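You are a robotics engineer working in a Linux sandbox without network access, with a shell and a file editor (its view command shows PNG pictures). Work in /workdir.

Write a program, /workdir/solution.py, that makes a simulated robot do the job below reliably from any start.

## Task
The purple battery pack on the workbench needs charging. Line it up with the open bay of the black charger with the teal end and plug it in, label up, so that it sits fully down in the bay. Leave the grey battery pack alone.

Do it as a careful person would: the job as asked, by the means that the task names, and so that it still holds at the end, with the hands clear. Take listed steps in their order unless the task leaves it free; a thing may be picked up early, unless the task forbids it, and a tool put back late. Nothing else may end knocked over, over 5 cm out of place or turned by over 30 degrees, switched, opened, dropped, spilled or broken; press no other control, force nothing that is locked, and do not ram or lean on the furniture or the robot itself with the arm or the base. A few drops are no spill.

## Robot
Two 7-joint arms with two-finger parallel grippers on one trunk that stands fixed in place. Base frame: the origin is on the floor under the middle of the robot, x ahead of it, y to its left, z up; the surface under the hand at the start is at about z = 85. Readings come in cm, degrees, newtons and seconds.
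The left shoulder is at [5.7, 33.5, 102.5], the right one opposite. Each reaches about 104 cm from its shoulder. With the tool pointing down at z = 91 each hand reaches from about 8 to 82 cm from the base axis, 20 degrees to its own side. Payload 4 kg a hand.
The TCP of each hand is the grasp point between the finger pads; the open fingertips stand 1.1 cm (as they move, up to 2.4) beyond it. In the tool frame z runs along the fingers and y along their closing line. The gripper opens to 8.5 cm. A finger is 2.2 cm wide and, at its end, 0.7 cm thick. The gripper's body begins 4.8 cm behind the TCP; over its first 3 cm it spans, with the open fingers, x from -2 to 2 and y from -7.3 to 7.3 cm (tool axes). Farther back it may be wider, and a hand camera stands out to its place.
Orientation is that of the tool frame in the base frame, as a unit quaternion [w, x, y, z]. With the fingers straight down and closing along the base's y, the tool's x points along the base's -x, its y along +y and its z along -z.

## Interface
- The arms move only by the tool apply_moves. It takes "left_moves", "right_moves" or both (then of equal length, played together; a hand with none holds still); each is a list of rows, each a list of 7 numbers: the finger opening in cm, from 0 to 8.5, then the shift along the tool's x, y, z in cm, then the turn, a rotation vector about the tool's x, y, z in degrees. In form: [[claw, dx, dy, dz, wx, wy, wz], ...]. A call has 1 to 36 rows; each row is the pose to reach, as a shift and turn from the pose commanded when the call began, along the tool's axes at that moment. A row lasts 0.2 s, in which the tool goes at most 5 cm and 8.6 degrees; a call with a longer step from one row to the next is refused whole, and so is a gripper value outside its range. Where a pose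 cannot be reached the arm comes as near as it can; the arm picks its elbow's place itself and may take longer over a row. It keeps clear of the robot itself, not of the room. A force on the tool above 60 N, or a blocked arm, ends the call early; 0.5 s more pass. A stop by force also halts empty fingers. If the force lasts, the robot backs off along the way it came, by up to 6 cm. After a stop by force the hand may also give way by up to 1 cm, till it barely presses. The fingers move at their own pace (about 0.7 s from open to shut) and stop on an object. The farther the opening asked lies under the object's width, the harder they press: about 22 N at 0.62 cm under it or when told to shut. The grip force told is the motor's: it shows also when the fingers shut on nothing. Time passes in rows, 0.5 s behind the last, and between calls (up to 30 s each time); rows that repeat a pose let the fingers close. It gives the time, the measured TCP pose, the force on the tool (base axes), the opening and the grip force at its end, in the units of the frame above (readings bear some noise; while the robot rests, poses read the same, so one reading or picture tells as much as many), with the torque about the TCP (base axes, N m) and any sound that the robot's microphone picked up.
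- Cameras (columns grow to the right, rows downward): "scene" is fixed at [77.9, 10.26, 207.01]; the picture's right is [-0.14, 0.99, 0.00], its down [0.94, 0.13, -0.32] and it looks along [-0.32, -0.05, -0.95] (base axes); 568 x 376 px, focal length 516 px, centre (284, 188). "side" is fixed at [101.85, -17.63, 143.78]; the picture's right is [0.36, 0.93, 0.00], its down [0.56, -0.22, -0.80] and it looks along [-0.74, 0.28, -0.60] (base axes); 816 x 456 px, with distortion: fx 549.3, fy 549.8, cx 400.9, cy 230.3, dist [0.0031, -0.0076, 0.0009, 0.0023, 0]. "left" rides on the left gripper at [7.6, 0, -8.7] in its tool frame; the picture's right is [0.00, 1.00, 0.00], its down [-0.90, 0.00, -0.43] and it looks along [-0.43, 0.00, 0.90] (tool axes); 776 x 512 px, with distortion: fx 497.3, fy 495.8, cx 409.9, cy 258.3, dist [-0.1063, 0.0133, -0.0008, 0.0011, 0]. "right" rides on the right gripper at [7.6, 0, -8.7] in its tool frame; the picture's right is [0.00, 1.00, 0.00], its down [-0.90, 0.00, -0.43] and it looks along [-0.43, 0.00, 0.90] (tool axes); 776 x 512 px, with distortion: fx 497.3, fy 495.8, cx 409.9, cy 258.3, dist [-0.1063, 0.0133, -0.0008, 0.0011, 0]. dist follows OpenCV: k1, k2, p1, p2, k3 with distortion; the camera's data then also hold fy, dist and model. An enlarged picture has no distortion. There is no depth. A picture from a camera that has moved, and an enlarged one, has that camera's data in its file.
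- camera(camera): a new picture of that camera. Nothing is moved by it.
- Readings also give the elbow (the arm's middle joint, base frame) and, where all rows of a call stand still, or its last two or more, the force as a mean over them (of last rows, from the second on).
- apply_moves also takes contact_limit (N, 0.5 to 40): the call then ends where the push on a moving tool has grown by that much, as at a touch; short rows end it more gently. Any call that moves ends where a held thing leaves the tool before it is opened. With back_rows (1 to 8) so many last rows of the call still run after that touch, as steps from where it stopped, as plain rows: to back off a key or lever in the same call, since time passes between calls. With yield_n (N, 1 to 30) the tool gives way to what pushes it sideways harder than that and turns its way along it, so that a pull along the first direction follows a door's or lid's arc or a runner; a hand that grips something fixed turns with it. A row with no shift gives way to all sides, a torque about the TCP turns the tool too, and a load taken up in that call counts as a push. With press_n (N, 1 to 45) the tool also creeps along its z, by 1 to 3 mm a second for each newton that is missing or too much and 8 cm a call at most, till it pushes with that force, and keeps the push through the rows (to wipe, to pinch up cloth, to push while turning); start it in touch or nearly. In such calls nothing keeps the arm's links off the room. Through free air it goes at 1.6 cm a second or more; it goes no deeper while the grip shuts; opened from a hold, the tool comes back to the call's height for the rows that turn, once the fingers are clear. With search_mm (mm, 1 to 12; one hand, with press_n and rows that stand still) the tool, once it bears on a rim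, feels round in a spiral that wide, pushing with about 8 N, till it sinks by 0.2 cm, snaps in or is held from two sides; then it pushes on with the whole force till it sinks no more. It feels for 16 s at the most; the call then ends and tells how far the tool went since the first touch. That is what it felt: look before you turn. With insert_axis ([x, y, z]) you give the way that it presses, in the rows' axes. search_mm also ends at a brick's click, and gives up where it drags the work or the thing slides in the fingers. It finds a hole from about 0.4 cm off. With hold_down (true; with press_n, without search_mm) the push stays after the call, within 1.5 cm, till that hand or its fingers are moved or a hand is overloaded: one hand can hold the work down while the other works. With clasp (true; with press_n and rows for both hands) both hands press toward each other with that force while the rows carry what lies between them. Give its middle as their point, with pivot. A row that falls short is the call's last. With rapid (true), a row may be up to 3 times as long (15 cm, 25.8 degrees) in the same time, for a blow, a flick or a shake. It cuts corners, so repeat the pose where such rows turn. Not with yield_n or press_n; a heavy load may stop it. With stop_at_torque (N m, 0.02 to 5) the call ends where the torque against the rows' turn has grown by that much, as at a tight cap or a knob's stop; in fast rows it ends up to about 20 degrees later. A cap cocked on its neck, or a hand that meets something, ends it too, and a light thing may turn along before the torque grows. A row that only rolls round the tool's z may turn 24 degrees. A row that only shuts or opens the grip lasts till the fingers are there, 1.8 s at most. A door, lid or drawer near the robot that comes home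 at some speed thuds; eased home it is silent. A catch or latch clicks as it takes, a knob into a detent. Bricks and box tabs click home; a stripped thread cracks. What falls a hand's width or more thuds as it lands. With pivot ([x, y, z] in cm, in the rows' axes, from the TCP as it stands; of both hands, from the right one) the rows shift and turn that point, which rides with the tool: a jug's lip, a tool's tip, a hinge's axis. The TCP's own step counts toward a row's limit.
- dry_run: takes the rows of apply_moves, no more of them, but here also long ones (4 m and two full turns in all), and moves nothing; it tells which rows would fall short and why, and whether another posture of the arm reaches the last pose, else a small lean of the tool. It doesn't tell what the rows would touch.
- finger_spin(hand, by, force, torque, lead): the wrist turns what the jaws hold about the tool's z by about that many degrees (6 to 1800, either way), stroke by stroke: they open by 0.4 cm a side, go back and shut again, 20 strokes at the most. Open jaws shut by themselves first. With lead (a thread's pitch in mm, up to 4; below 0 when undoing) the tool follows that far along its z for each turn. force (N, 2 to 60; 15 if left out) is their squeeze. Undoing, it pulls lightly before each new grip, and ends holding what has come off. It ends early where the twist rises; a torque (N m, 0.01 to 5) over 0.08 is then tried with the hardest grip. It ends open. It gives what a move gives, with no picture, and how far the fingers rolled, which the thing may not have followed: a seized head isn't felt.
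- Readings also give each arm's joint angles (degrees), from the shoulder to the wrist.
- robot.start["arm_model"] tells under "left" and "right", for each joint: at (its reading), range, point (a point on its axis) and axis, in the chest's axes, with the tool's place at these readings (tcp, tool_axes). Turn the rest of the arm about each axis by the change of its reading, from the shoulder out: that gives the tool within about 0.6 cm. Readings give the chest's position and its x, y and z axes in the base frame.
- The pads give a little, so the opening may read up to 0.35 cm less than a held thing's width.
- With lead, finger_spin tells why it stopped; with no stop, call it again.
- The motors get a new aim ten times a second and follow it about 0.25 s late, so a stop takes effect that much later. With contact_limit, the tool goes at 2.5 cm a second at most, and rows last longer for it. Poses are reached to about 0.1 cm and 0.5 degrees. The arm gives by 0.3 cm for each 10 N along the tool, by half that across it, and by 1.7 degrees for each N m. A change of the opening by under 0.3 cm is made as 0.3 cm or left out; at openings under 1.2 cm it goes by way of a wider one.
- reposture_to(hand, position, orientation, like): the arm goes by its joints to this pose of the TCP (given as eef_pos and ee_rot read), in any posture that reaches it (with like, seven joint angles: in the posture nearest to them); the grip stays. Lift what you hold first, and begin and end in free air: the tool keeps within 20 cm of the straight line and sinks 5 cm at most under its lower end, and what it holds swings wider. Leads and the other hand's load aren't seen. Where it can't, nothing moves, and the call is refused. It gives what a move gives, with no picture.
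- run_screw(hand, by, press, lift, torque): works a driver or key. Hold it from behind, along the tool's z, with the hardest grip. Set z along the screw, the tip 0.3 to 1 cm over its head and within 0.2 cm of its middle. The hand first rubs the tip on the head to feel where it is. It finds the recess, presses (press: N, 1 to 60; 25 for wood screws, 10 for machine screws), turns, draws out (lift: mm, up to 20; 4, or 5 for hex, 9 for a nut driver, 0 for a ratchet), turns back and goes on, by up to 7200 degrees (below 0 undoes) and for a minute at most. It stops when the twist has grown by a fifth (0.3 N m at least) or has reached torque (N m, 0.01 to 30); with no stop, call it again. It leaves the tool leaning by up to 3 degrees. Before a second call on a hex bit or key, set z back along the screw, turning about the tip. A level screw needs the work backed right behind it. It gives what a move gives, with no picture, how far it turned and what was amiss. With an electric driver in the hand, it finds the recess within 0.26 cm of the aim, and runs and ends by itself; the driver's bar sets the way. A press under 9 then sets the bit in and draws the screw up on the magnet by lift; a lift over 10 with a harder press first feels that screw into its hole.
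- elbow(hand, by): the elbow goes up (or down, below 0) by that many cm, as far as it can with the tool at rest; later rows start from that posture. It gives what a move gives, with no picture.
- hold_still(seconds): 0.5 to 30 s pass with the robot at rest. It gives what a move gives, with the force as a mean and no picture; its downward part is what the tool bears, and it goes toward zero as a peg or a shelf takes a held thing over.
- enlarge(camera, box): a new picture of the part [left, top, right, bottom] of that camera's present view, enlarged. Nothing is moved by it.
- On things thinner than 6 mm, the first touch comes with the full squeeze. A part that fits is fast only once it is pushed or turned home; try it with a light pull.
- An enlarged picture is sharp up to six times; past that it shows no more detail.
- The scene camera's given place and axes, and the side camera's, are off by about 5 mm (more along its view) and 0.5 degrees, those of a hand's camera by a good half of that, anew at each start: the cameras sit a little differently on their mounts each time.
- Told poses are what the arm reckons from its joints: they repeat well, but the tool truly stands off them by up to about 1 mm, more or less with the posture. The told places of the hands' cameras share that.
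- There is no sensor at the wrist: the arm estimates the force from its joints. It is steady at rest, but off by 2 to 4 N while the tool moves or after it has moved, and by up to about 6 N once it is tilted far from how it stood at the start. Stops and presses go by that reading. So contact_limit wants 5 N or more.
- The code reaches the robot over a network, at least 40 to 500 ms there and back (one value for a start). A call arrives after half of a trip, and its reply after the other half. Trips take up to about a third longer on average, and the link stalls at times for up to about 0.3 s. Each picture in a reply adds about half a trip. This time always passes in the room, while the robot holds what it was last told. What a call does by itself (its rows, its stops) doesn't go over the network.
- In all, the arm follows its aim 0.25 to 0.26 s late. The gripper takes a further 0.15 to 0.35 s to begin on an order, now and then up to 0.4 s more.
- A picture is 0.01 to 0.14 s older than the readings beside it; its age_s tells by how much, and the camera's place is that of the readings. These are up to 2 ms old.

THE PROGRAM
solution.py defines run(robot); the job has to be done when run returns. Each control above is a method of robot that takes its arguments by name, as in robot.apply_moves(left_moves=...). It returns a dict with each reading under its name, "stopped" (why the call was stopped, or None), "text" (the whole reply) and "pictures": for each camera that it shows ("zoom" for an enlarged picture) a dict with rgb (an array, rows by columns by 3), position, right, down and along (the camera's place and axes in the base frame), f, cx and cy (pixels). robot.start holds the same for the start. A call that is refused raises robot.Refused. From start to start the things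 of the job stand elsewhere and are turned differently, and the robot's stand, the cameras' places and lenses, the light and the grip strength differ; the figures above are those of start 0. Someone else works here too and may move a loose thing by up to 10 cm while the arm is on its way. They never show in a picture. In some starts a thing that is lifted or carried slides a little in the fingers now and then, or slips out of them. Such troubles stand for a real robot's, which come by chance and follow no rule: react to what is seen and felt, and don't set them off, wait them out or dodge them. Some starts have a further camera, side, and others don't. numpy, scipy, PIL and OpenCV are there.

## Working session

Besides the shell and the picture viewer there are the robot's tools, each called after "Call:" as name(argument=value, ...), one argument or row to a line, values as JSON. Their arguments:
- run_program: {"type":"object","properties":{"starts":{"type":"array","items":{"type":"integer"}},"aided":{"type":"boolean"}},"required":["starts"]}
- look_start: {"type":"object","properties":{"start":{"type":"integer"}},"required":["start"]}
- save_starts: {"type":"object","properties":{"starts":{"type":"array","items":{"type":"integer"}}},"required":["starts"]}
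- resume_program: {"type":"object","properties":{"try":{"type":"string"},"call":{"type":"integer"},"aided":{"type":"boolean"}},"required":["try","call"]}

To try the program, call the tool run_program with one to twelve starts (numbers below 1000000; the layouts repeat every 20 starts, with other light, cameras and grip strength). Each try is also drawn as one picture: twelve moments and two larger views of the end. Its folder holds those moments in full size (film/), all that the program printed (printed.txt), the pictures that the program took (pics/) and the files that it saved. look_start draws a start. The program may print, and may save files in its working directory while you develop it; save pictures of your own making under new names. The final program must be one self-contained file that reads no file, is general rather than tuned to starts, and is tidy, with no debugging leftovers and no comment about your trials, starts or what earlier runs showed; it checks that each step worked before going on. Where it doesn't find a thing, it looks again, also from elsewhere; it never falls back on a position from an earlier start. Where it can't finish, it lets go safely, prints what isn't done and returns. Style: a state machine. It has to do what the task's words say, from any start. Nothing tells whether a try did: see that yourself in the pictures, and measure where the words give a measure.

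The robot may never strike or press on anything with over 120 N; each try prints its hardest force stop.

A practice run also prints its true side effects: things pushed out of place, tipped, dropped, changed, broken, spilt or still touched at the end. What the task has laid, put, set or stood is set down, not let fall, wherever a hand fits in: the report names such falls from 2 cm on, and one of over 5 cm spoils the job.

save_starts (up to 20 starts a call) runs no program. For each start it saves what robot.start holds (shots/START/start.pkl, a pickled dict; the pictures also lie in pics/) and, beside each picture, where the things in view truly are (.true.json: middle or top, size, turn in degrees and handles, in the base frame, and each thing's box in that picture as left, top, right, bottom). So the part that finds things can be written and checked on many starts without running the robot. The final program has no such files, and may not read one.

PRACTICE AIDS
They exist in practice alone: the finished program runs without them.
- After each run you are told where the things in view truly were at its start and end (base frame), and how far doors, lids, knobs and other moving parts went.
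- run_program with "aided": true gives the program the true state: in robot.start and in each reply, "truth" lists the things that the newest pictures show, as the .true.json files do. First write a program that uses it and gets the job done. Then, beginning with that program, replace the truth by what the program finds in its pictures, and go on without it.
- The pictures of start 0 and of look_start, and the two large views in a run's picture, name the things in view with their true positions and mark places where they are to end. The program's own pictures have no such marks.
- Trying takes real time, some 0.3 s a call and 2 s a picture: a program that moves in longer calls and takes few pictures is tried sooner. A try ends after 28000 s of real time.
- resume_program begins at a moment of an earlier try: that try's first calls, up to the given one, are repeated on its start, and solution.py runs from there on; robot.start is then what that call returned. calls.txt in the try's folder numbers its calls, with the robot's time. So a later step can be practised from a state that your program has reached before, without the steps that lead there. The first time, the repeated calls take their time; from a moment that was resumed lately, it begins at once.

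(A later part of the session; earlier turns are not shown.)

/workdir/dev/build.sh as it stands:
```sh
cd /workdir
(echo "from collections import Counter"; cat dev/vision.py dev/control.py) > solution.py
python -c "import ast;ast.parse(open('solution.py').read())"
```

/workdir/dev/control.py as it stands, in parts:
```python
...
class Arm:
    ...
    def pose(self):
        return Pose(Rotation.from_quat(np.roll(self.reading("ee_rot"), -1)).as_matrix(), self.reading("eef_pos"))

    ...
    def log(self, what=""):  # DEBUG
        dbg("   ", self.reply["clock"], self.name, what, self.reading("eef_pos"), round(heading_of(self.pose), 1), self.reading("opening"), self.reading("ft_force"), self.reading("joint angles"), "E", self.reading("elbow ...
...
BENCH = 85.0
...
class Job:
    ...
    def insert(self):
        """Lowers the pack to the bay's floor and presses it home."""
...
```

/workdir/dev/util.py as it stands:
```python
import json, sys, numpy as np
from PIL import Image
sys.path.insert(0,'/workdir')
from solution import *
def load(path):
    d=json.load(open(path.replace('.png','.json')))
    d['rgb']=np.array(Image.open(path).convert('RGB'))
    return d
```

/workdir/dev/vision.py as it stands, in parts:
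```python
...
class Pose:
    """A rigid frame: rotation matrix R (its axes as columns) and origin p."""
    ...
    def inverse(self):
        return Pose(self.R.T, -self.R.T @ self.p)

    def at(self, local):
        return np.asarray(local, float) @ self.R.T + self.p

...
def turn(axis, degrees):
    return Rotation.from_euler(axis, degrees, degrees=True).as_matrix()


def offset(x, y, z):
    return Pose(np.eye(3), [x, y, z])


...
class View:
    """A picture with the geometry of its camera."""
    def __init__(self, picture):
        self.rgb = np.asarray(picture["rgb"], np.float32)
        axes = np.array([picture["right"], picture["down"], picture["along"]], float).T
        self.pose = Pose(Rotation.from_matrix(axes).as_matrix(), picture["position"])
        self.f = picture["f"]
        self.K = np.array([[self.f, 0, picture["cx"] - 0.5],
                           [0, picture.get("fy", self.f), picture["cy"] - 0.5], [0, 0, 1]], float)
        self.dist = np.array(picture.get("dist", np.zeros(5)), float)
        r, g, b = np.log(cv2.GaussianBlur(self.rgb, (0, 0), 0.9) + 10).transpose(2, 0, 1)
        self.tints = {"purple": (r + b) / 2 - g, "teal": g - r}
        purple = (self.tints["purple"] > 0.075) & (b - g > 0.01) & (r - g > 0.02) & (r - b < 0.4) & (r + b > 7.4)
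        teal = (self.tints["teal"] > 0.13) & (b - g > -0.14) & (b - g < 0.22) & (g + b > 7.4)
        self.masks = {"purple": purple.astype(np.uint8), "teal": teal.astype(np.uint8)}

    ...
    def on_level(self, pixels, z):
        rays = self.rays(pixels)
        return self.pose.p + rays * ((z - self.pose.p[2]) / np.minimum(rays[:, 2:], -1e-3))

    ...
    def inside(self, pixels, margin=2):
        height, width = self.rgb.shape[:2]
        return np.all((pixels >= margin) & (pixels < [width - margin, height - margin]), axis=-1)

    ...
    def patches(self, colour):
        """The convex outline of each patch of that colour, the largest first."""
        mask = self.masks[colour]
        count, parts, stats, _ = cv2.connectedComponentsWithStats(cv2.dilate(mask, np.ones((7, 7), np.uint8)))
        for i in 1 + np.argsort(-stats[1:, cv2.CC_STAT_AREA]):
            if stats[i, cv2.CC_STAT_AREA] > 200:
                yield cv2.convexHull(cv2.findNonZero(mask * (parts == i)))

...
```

View /tmp/m.png

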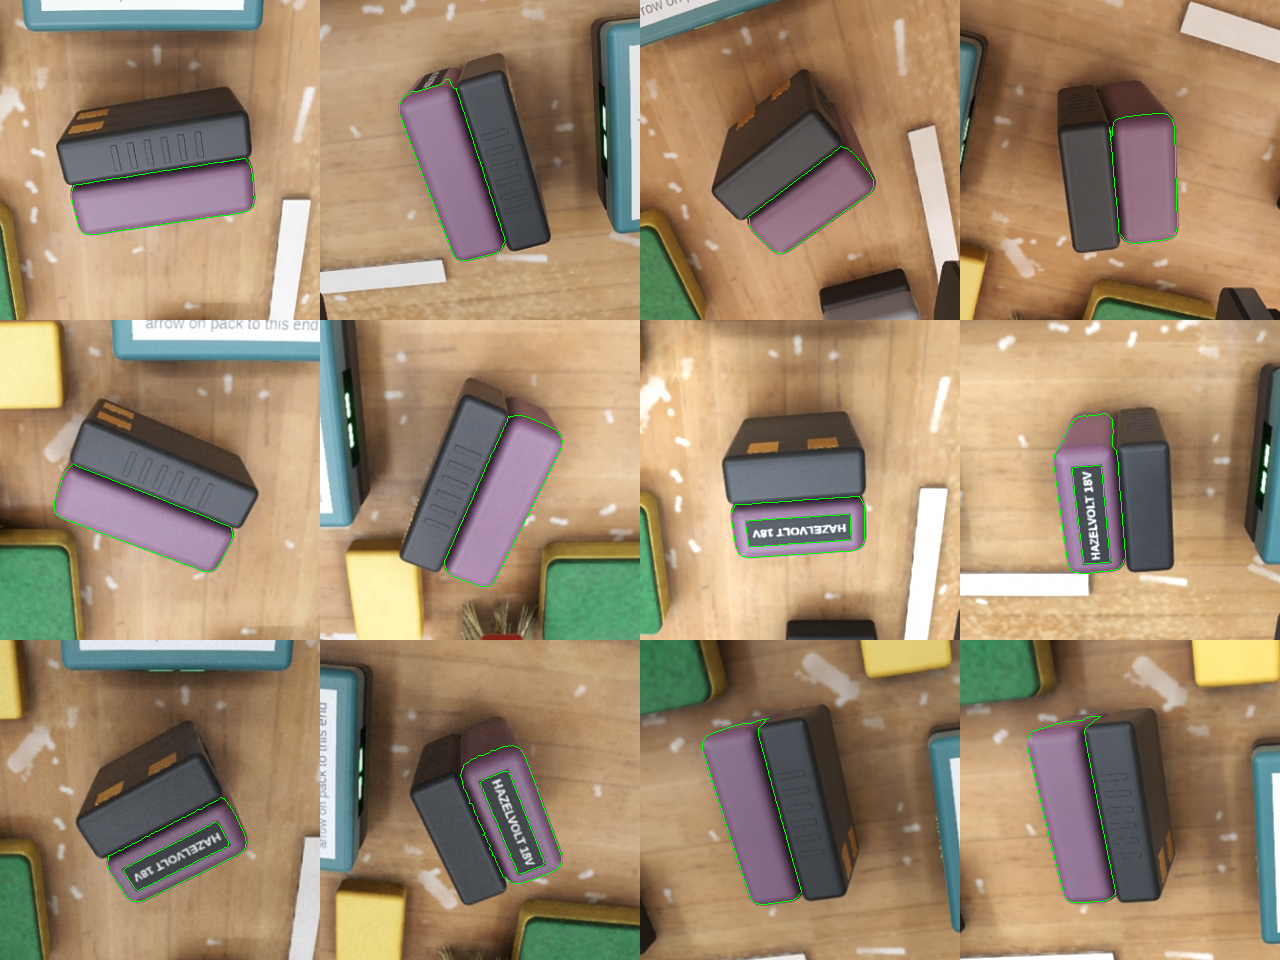

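```bash
cd /workdir && cat > dev/body.py <<'E'


class Lie:
    """A way for the pack to rest. In the frame of its upper face: its size, with y across the
    faces that the fingers take, and the direction in which its label faces."""

    def __init__(self, size, facing):
        self.size, self.facing = np.array(size), np.array(facing)
        self.middle = np.array([0, 0, -size[2] / 2])


UPRIGHT = Lie([9.3, 6.6, 5.4], [0, 0, 1])
ON_SIDE = Lie([9.3, 5.4, 6.6], [0, -1, 0])
ON_END = Lie([6.6, 5.4, 9.3], [0, -1, 0])
UPSIDE_DOWN = Lie([9.3, 6.6, 5.4], [0, 0, -1])


class Silhouette:
    """The colours that a view shows round the pack, to be matched with a purple and black box."""

    # How ill each colour (other, purple, dark) suits the background, the purple half's upper
    # and steep faces, and the black half's upper and steep faces.
    COSTS = np.array([[0, 1, 0.15], [1, 0, 0.6], [0.15, 0, 0.15], [1, 1, 0], [0.3, 1, 0]])

    def __init__(self, view, outline):
        purple = np.zeros_like(view.masks["purple"])
        rims = cv2.findContours(view.masks["purple"], cv2.RETR_EXTERNAL, cv2.CHAIN_APPROX_SIMPLE)[0]
        cv2.drawContours(purple, rims, -1, 1, cv2.FILLED)
        centre = outline.reshape(-1, 2).mean(axis=0)
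        self.eye, self.aim = view.pose.p, view.rays(centre)[0]
        span = 9 * view.f / np.linalg.norm(view.on_level(centre, BENCH + 8) - self.eye)
        index = np.arange(4000)
        pixels = centre + (span * np.sqrt(index / 4000) * [np.cos(2.4 * index), np.sin(2.4 * index)]).T
        pixels = pixels[view.inside(pixels)].round()
        columns, rows = pixels.astype(int).T
        self.rays = view.rays(pixels)
        self.colours = np.where(purple[rows, columns], 1, 2 * view.masks["dark"][rows, columns])
        self.blank = self.COSTS[0, self.colours].sum()

    def match(self, lie, top):
        """The share of the purple and dark that a box there accounts for."""
        eye, rays = top.inverse().at(self.eye) - lie.middle, self.rays @ top.R
        reach = (lie.size / 2 - 0.1) / np.abs(rays)
        entry, leave = -eye / rays - reach, -eye / rays + reach
        depth, face = entry.max(axis=1), entry.argmax(axis=1)
        black = (eye + depth[:, None] * rays) @ lie.facing < -0.2
        steep = np.abs(top.R[2, face]) < 0.8
        part = (depth < leave.min(axis=1)) * (1 + steep + 2 * black)
        return (self.blank - self.COSTS[part, self.colours].sum()) / (self.colours == 1).sum()


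def fit_body(silhouettes):
    """How the pack rests and the pose of its upper face, from two views of it; or None."""
    across = [np.eye(3) - np.outer(s.aim, s.aim) / (s.aim @ s.aim) for s in silhouettes]
    patch = np.linalg.lstsq(np.vstack(across), np.hstack([a @ s.eye for a, s in zip(across, silhouettes)]), rcond=None)[0]

    def improve(fit, steps, rounds):
        _, lie, top = fit

        def pose_of(v):
            return top * Pose(Rotation.from_rotvec(v[3:], degrees=True).as_matrix(), v[:3])

        found = minimize(lambda v: -np.mean([s.match(lie, pose_of(v)) for s in silhouettes]), np.zeros(6), method="Nelder-Mead",
                         options={"initial_simplex": np.r_[np.zeros((1, 6)), np.diag(steps)], "maxfev": rounds})
        return found.fun, lie, pose_of(found.x)

    fits = []
    for lie in (UPRIGHT, ON_SIDE, ON_END, UPSIDE_DOWN):
        tops = [Pose(turn("z", yaw), patch) * offset(0, -1.3 * lie.facing[1], 0.5 - 3 * min(lie.facing[2], 0)) for yaw in range(0, 360, 15)]
        tried = sorted(((-np.mean([s.match(lie, top) for s in silhouettes]), lie, top) for top in tops), key=itemgetter(0))
        fits += [improve(fit, [1, 1, 1, 12, 12, 12], 120) for fit in tried[:3]]
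    for keep, steps in ((4, [0.8, 0.8, 0.8, 12, 12, 8]), (2, [0.3, 0.3, 0.3, 5, 5, 3])):
        fits = [improve(fit, steps, 250) for fit in sorted(fits, key=itemgetter(0))[:keep]]
    print([round(-f[0],2) for f in fits], end=" ")  # DEBUG
    misfit, lie, top = min(fits, key=itemgetter(0))
    return (lie, top) if misfit < -0.6 else None
E
cat > dev/t_body.py <<'E'
import pickle,glob,sys,time
from operator import itemgetter
from scipy.optimize import minimize
from PIL import Image
src=open('dev/vision.py').read()
src=src.replace('''        self.masks = {"purple": purple.astype(np.uint8), "teal": teal.astype(np.uint8)}''','''        dark = (r - b < 0.35) & (g < 4.8) | (r < 3.9)
        self.masks = {"purple": purple.astype(np.uint8), "teal": teal.astype(np.uint8), "dark": (dark & ~teal).astype(np.uint8)}''')
exec(src+'\nBENCH=85\n'+open('dev/body.py').read())
np.set_printoptions(suppress=True,precision=2)
names={UPRIGHT:'up',ON_SIDE:'side',ON_END:'end',UPSIDE_DOWN:'down'}
for f in sorted(glob.glob('runs/01[01]_start*/drop*.pkl')):
    d=pickle.load(open(f,'rb')); vs=[]
    for p in d['views']:
        v=View(p); v.pose=v.pose*offset(*d['error']); vs.append(v)
    t=time.time()
    r=fit_body([Silhouette(v,next(v.patches('purple'))) for v in vs])
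    if r is None: print(f,None); continue
    lie,top=r
    print(f[5:], names[lie], top.at(lie.middle)-d['truth']['centre'], 'tilt %.1f yaw %.1f'%(top.tilt,top.yaw), 'true',d['truth']['tilt'],d['truth']['yaw'],'%.1fs'%(time.time()-t))
E
python dev/t_body.py
```

```text
[np.float64(1.11), np.float64(1.11)] 010_start3/drop1.pkl side [ 0.28  0.   -0.38] tilt 4.7 yaw 96.3 true 90 -175.0 3.0s
[np.float64(1.02), np.float64(1.01)] 011_start0/drop1.pkl up [ 1.31  0.42 -0.53] tilt 54.5 yaw 101.6 true 90 55.0 3.0s
[np.float64(1.08), np.float64(1.08)] 011_start1/drop1.pkl side [ 0.02 -0.1  -0.41] tilt 3.6 yaw 84.1 true 90 112.0 2.9s
[np.float64(1.0), np.float64(1.0)] 011_start10/drop1.pkl up [-0.2  -0.04 -0.09] tilt 6.9 yaw -68.0 true 0 22.0 2.8s
[np.float64(0.99), np.float64(0.99)] 011_start11/drop1.pkl up [-0.15  0.06 -0.16] tilt 3.9 yaw 42.5 true 5 132.0 3.2s
[np.float64(1.11), np.float64(1.11)] 011_start11/drop2.pkl side [0.72 0.92 0.41] tilt 48.9 yaw 72.4 true 90 -180.0 2.9s
[np.float64(1.0), np.float64(1.0)] 011_start12/drop1.pkl up [-0.42  0.08  0.19] tilt 18.4 yaw 89.1 true 0 -2.0 2.7s
[np.float64(1.0), np.float64(1.0)] 011_start12/drop2.pkl up [-0.1   0.04 -0.15] tilt 4.6 yaw 90.2 true 0 0.0 2.8s
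[np.float64(1.0), np.float64(1.0)] 011_start12/drop3.pkl up [-0.06  0.19 -0.39] tilt 3.3 yaw -70.4 true 0 19.0 2.8s
[np.float64(1.03), np.float64(1.03)] 011_start2/drop1.pkl end [ 2.22 -0.9   0.4 ] tilt 36.9 yaw 105.6 true 90 113.0 2.7s
[np.float64(0.99), np.float64(0.99)] 011_start4/drop1.pkl side [-0.22 -0.64  1.15] tilt 55.9 yaw -178.7 true 18 91.0 2.8s
[np.float64(0.96), np.float64(0.96)] 011_start5/drop1.pkl up [ 0.41 -0.73  0.5 ] tilt 73.9 yaw 80.1 true 90 -59.0 2.8s
[np.float64(1.0), np.float64(1.0)] 011_start6/drop1.pkl up [-0.14 -0.12 -0.12] tilt 3.3 yaw 165.5 true 0 -106.0 3.2s
[np.float64(0.87), np.float64(0.86)] 011_start7/drop1.pkl up [ 1.44 -0.09  0.23] tilt 50.8 yaw 172.0 true 90 -86.0 2.7s
[np.float64(1.1), np.float64(1.1)] 011_start8/drop1.pkl end [ 0.34 -0.03 -0.31] tilt 5.8 yaw 103.1 true 90 104.0 2.7s
[np.float64(1.06), np.float64(1.06)] 011_start9/drop1.pkl end [ 0.43  0.12 -0.2 ] tilt 4.8 yaw 119.5 true 90 -61.0 2.8s
```

```bash
cd /workdir && cat > dev/t_drop.py <<'E'
import pickle,glob,sys
sys.path.insert(0,'/workdir/dev')
from util import *
ims=[]
for s in (0,2,5,7,9,11,4,8):
    f=sorted(glob.glob(f'runs/011_start{s}/drop*.pkl'))[-1]
    d=pickle.load(open(f,'rb'))
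    for p in d['views']:
        v=View(p); c=v.pixels(np.array(d['truth']['centre']))[0].astype(int)
        r,g,b=np.log(cv2.GaussianBlur(v.rgb,(0,0),1.5)+10).transpose(2,0,1)
        pur=((r+b)/2-g>0.075)&(r-g>0.02)&(r-b<0.8)
        dark=(r-b<0.55)&(g<4.8)&(g-r<0.13)&~pur
        im=np.array(p['rgb']).copy()//2+60
        im[pur]=(255,0,255); im[dark]=(0,0,90)
        im=np.pad(im,((200,200),(200,200),(0,0)))[c[1]+60:c[1]+340,c[0]+60:c[0]+340]
        ims.append(im)
Image.fromarray(np.vstack([np.hstack(ims[i:i+4]) for i in (0,4,8,12)])).save('/tmp/m.png')
E
python dev/t_drop.py
```

```text
(no output)
```

View /tmp/m.png

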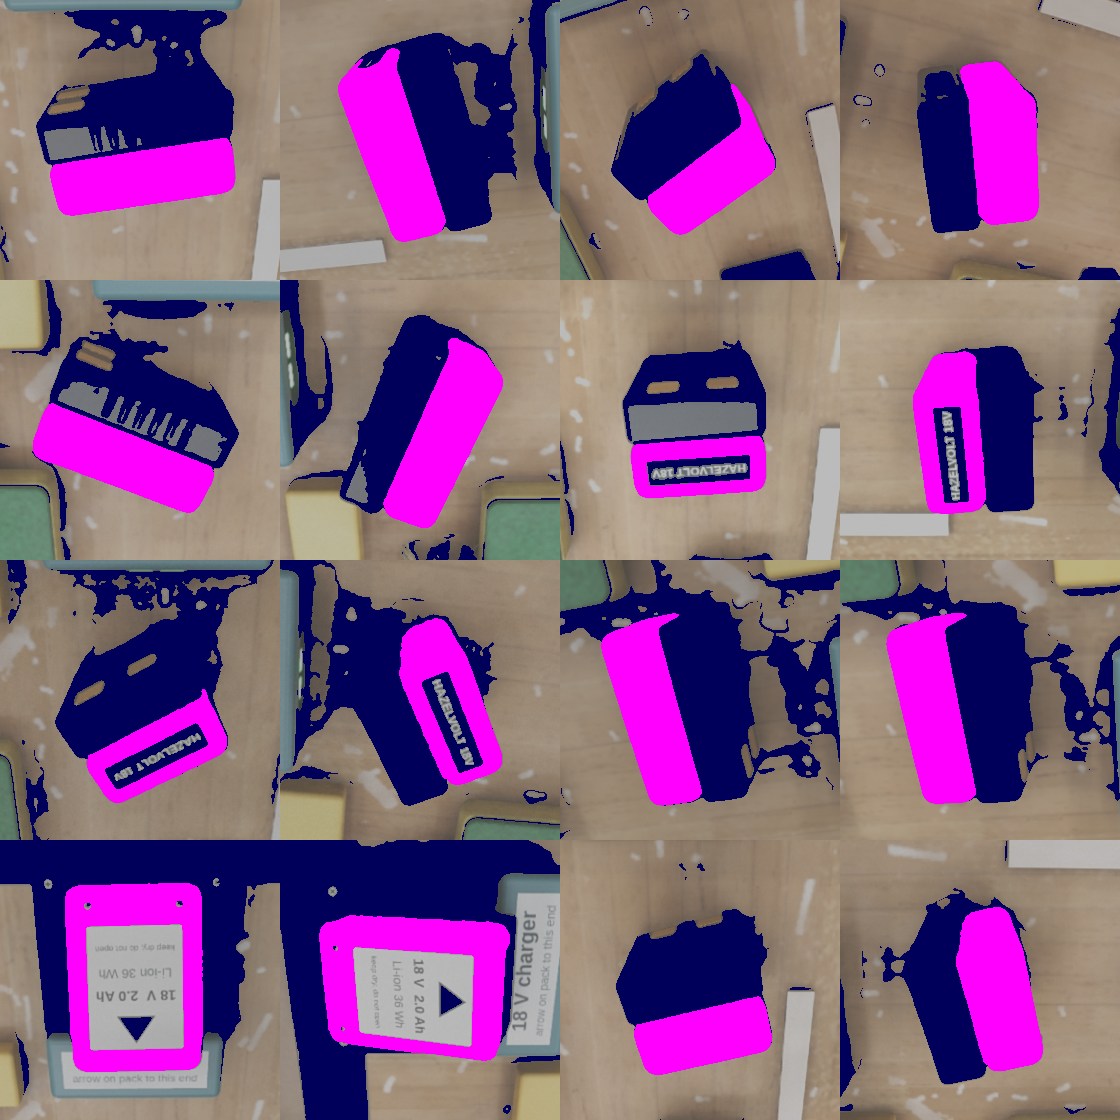

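```bash
cd /workdir && python - <<'E'
s=open('dev/body.py').read()
a=s.index('class Silhouette'); b=s.index('def fit_body')
s=s[:a]+'''class Silhouette:
    """The colours that a view shows round the pack, to be matched with a purple and black box."""

    # How ill each colour (neutral, purple, wood) suits the background, the purple half and the black half.
    COSTS = np.array([[0, 1, 0], [0.7, 0, 1], [0, 1, 0.7]])

    def __init__(self, view, outline):
        centre = outline.reshape(-1, 2).mean(axis=0)
        purple = np.zeros_like(view.masks["purplish"])
        for rim in cv2.findContours(view.masks["purplish"], cv2.RETR_EXTERNAL, cv2.CHAIN_APPROX_SIMPLE)[0]:
            if cv2.intersectConvexConvex(cv2.convexHull(rim), outline)[0] > 0:
                cv2.drawContours(purple, [rim], 0, 1, cv2.FILLED)
        self.eye, self.aim = view.pose.p, view.rays(centre)[0]
        self.place = view.on_level(centre, BENCH + 8)[0]
        span, index = 9 * view.f / np.linalg.norm(self.place - self.eye), np.arange(4000)
        pixels = centre + (span * np.sqrt(index / 4000) * [np.cos(2.39996 * index), np.sin(2.39996 * index)]).T
        pixels = pixels[view.inside(pixels)].round()
        columns, rows = pixels.astype(int).T
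        self.rays = view.rays(pixels)
        self.colours = np.where(purple[rows, columns], 1, 2 * view.masks["wood"][rows, columns])

    def misfit(self, lie, top):
        """How much a box there leaves unexplained, as a share of the purple."""
        eye, rays = top.inverse().at(self.eye) - lie.middle, self.rays @ top.R
        reach = (lie.size / 2 - 0.12) / np.abs(rays)
        entry, leave = (-eye / rays - reach).max(axis=1), (-eye / rays + reach).min(axis=1)
        black = (eye + entry[:, None] * rays) @ lie.facing < -0.1
        return self.COSTS[(entry < leave) * (1 + black), self.colours].sum() / max((self.colours == 1).sum(), 1)


def fit_body(silhouettes):
    """How the pack rests and the pose of its upper face, from views of it from different sides; or None."""
    across = [np.eye(3) - np.outer(s.aim, s.aim) / (s.aim @ s.aim) for s in silhouettes]
    patch = np.linalg.solve(sum(across) + 0.01 * np.eye(3), sum(a @ s.eye for a, s in zip(across, silhouettes)) + 0.01 * silhouettes[0].place)

    def misfit(lie, top):
        return np.mean([s.misfit(lie, top) for s in silhouettes]) + 0.002 * top.tilt

    def improve(lie, top, steps, rounds):
        def pose_of(v):
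            return top * Pose(Rotation.from_rotvec(v[3:], degrees=True).as_matrix(), v[:3])

        options = {"initial_simplex": np.r_[np.zeros((1, 6)), np.diag(steps)], "maxfev": rounds}
        return lie, pose_of(minimize(lambda v: misfit(lie, pose_of(v)), np.zeros(6), method="Nelder-Mead", options=options).x)

    def best(fits, count):
        return sorted(fits, key=lambda fit: misfit(*fit))[:count]

    fits = []
    for lie in (UPRIGHT, ON_SIDE, ON_END, UPSIDE_DOWN):
        to_top = offset(0, -1.3 * lie.facing[1], 2.0 - 1.3 * lie.facing[2])
        guesses = [(lie, Pose(turn("z", yaw), patch) * to_top) for yaw in range(0, 360, 15)]
        fits += [improve(*fit, [1, 1, 1, 10, 10, 10], 120) for fit in best(guesses, 3)]
    for count, steps in ((4, [0.8, 0.8, 0.8, -15, -15, 8]), (2, [0.3, 0.3, 0.3, 5, 5, 3])):
        fits = [improve(*fit, steps, 250) for fit in best(fits, count)]
    print([round(float(misfit(*f)),2) for f in fits], end=" ")  # DEBUG
    lie, top = best(fits, 1)[0]
    return (lie, top) if misfit(lie, top) < 0.4 else None
'''
open('dev/body.py','w').write(s)
t=open('dev/t_body.py').read()
a=t.index("'''        dark ="); b=t.index("''')",a)
t=t[:a]+"""'''        purplish = (self.tints["purple"] > 0.075) & (r - g > 0.02) & (r - b < 0.8)
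        wood = (r - b > 0.4) & (g > 4.5)
        self.masks = {"purple": purple.astype(np.uint8), "teal": teal.astype(np.uint8), "purplish": purplish.astype(np.uint8), "wood": wood.astype(np.uint8)}"""+t[b:]
open('dev/t_body.py','w').write(t)
E
python dev/t_body.py
```

```text
[0.07, 0.09] 010_start3/drop1.pkl side [ 0.51  0.1  -0.13] tilt 11.5 yaw 95.3 true 90 -175.0 2.7s
[0.08, 0.08] 011_start0/drop1.pkl side [ 0.76  0.01 -0.3 ] tilt 16.6 yaw 99.5 true 90 55.0 2.7s
[0.06, 0.06] 011_start1/drop1.pkl side [ 0.37 -0.04 -0.35] tilt 10.4 yaw 84.8 true 90 112.0 2.6s
[0.02, 0.02] 011_start10/drop1.pkl up [-0.01 -0.07 -0.13] tilt 1.6 yaw -68.0 true 0 22.0 2.6s
[0.02, 0.02] 011_start11/drop1.pkl up [-0.16  0.1  -0.22] tilt 0.6 yaw -136.9 true 5 132.0 2.6s
[0.07, 0.08] 011_start11/drop2.pkl side [ 0.37 -0.12  0.26] tilt 12.4 yaw 91.8 true 90 -180.0 2.6s
[0.02, 0.02] 011_start12/drop1.pkl up [-0.07  0.1  -0.15] tilt 0.2 yaw 88.5 true 0 -2.0 2.6s
[0.03, 0.03] 011_start12/drop2.pkl up [-0.08  0.14 -0.13] tilt 1.7 yaw 90.0 true 0 0.0 2.7s
[0.02, 0.02] 011_start12/drop3.pkl up [-0.06  0.2  -0.08] tilt 0.1 yaw 109.3 true 0 19.0 2.8s
[0.1, 0.1] 011_start2/drop1.pkl end [-0.11 -0.11 -0.15] tilt 2.6 yaw 113.3 true 90 113.0 2.8s
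[0.04, 0.04] 011_start4/drop1.pkl up [-0.2  -0.11 -0.2 ] tilt 0.5 yaw 178.8 true 18 91.0 2.8s
[0.08, 0.1] 011_start5/drop1.pkl side [ 0.7  -0.33 -0.13] tilt 15.0 yaw 67.2 true 90 -59.0 2.7s
[0.02, 0.02] 011_start6/drop1.pkl up [ 0.   -0.16 -0.05] tilt 0.0 yaw 164.5 true 0 -106.0 2.9s
[0.11, 0.11] 011_start7/drop1.pkl end [ 0.    0.3  -0.23] tilt 2.9 yaw 92.7 true 90 -86.0 2.7s
[0.07, 0.07] 011_start8/drop1.pkl end [ 0.07  0.04 -0.17] tilt 3.0 yaw 106.2 true 90 104.0 2.6s
[0.09, 0.09] 011_start9/drop1.pkl end [ 0.23  0.05 -0.12] tilt 3.2 yaw 120.2 true 90 -61.0 2.7s
```

```bash
cd /workdir && cat > dev/t_cal.py <<'E'
exec(open('dev/t_body.py').read().split("for f in sorted")[0])
data=[]
for f in sorted(glob.glob('runs/01[01]_start*/drop*.pkl')):
    d=pickle.load(open(f,'rb')); vs=[]
    if d['truth']['tilt']!=90: continue
    for p in d['views']:
        v=View(p); v.pose=v.pose*offset(*d['error']); vs.append(v)
    S=[Silhouette(v,next(v.patches('purple'))) for v in vs]
    lie,top=fit_body(S)
    c=np.array(d['truth']['centre'])
    data.append((S,lie,Pose(turn('z',top.yaw),c-lie.middle)))
def mis(self,lie,top,split,shr,shz,rad):
    eye, rays = top.inverse().at(self.eye) - lie.middle, self.rays @ top.R
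    N=np.array([[1,0,0],[0,1,0],[0,0,1],[1,1,0],[1,-1,0],[1,0,1],[1,0,-1],[0,1,1],[0,1,-1]],float)
    half=lie.size/2-shr-(shz-shr)*np.abs(lie.facing)
    h=np.abs(N)@half-np.r_[0,0,0,[rad]*6]
    e=N@eye; r=rays@N.T
    reach=h/np.abs(r)
    entry, leave = (-e / r - reach).max(axis=1), (-e / r + reach).min(axis=1)
    black = (eye + entry[:, None] * rays) @ lie.facing < split
    return self.COSTS[(entry < leave) * (1 + black), self.colours].sum() / max((self.colours == 1).sum(), 1)
def tot(v): return np.mean([mis(s,l,t,*v) for S,l,t in data for s in S])
print(); print(tot([-0.1,.12,.12,0]))
for free in ([1,1,1,0],[1,1,1,1]):
    r=minimize(lambda v:tot(v*free),[-0.1,.12,.12,0.3],method='Nelder-Mead',options={'initial_simplex':np.array([-0.1,.12,.12,0.3])+np.r_[np.zeros((1,4)),0.2*np.eye(4)],'maxfev':200})
    print(r.x*free,r.fun,[round(np.mean([mis(s,l,t,*(r.x*free)) for s in S]),2).item() for S,l,t in data])
E
python dev/t_cal.py
```

```text
[0.07, 0.09] [0.08, 0.08] [0.06, 0.06] [0.07, 0.08] [0.1, 0.1] [0.08, 0.1] [0.11, 0.11] [0.07, 0.07] [0.09, 0.09] 
0.16596028225132284
[-0.37  0.21  0.11  0.  ] 0.1032476515339792 [0.09, 0.07, 0.08, 0.05, 0.12, 0.12, 0.15, 0.07, 0.18]
[-0.36  0.1   0.04  0.3 ] 0.10107035407423698 [0.08, 0.08, 0.08, 0.06, 0.12, 0.11, 0.15, 0.06, 0.16]
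```

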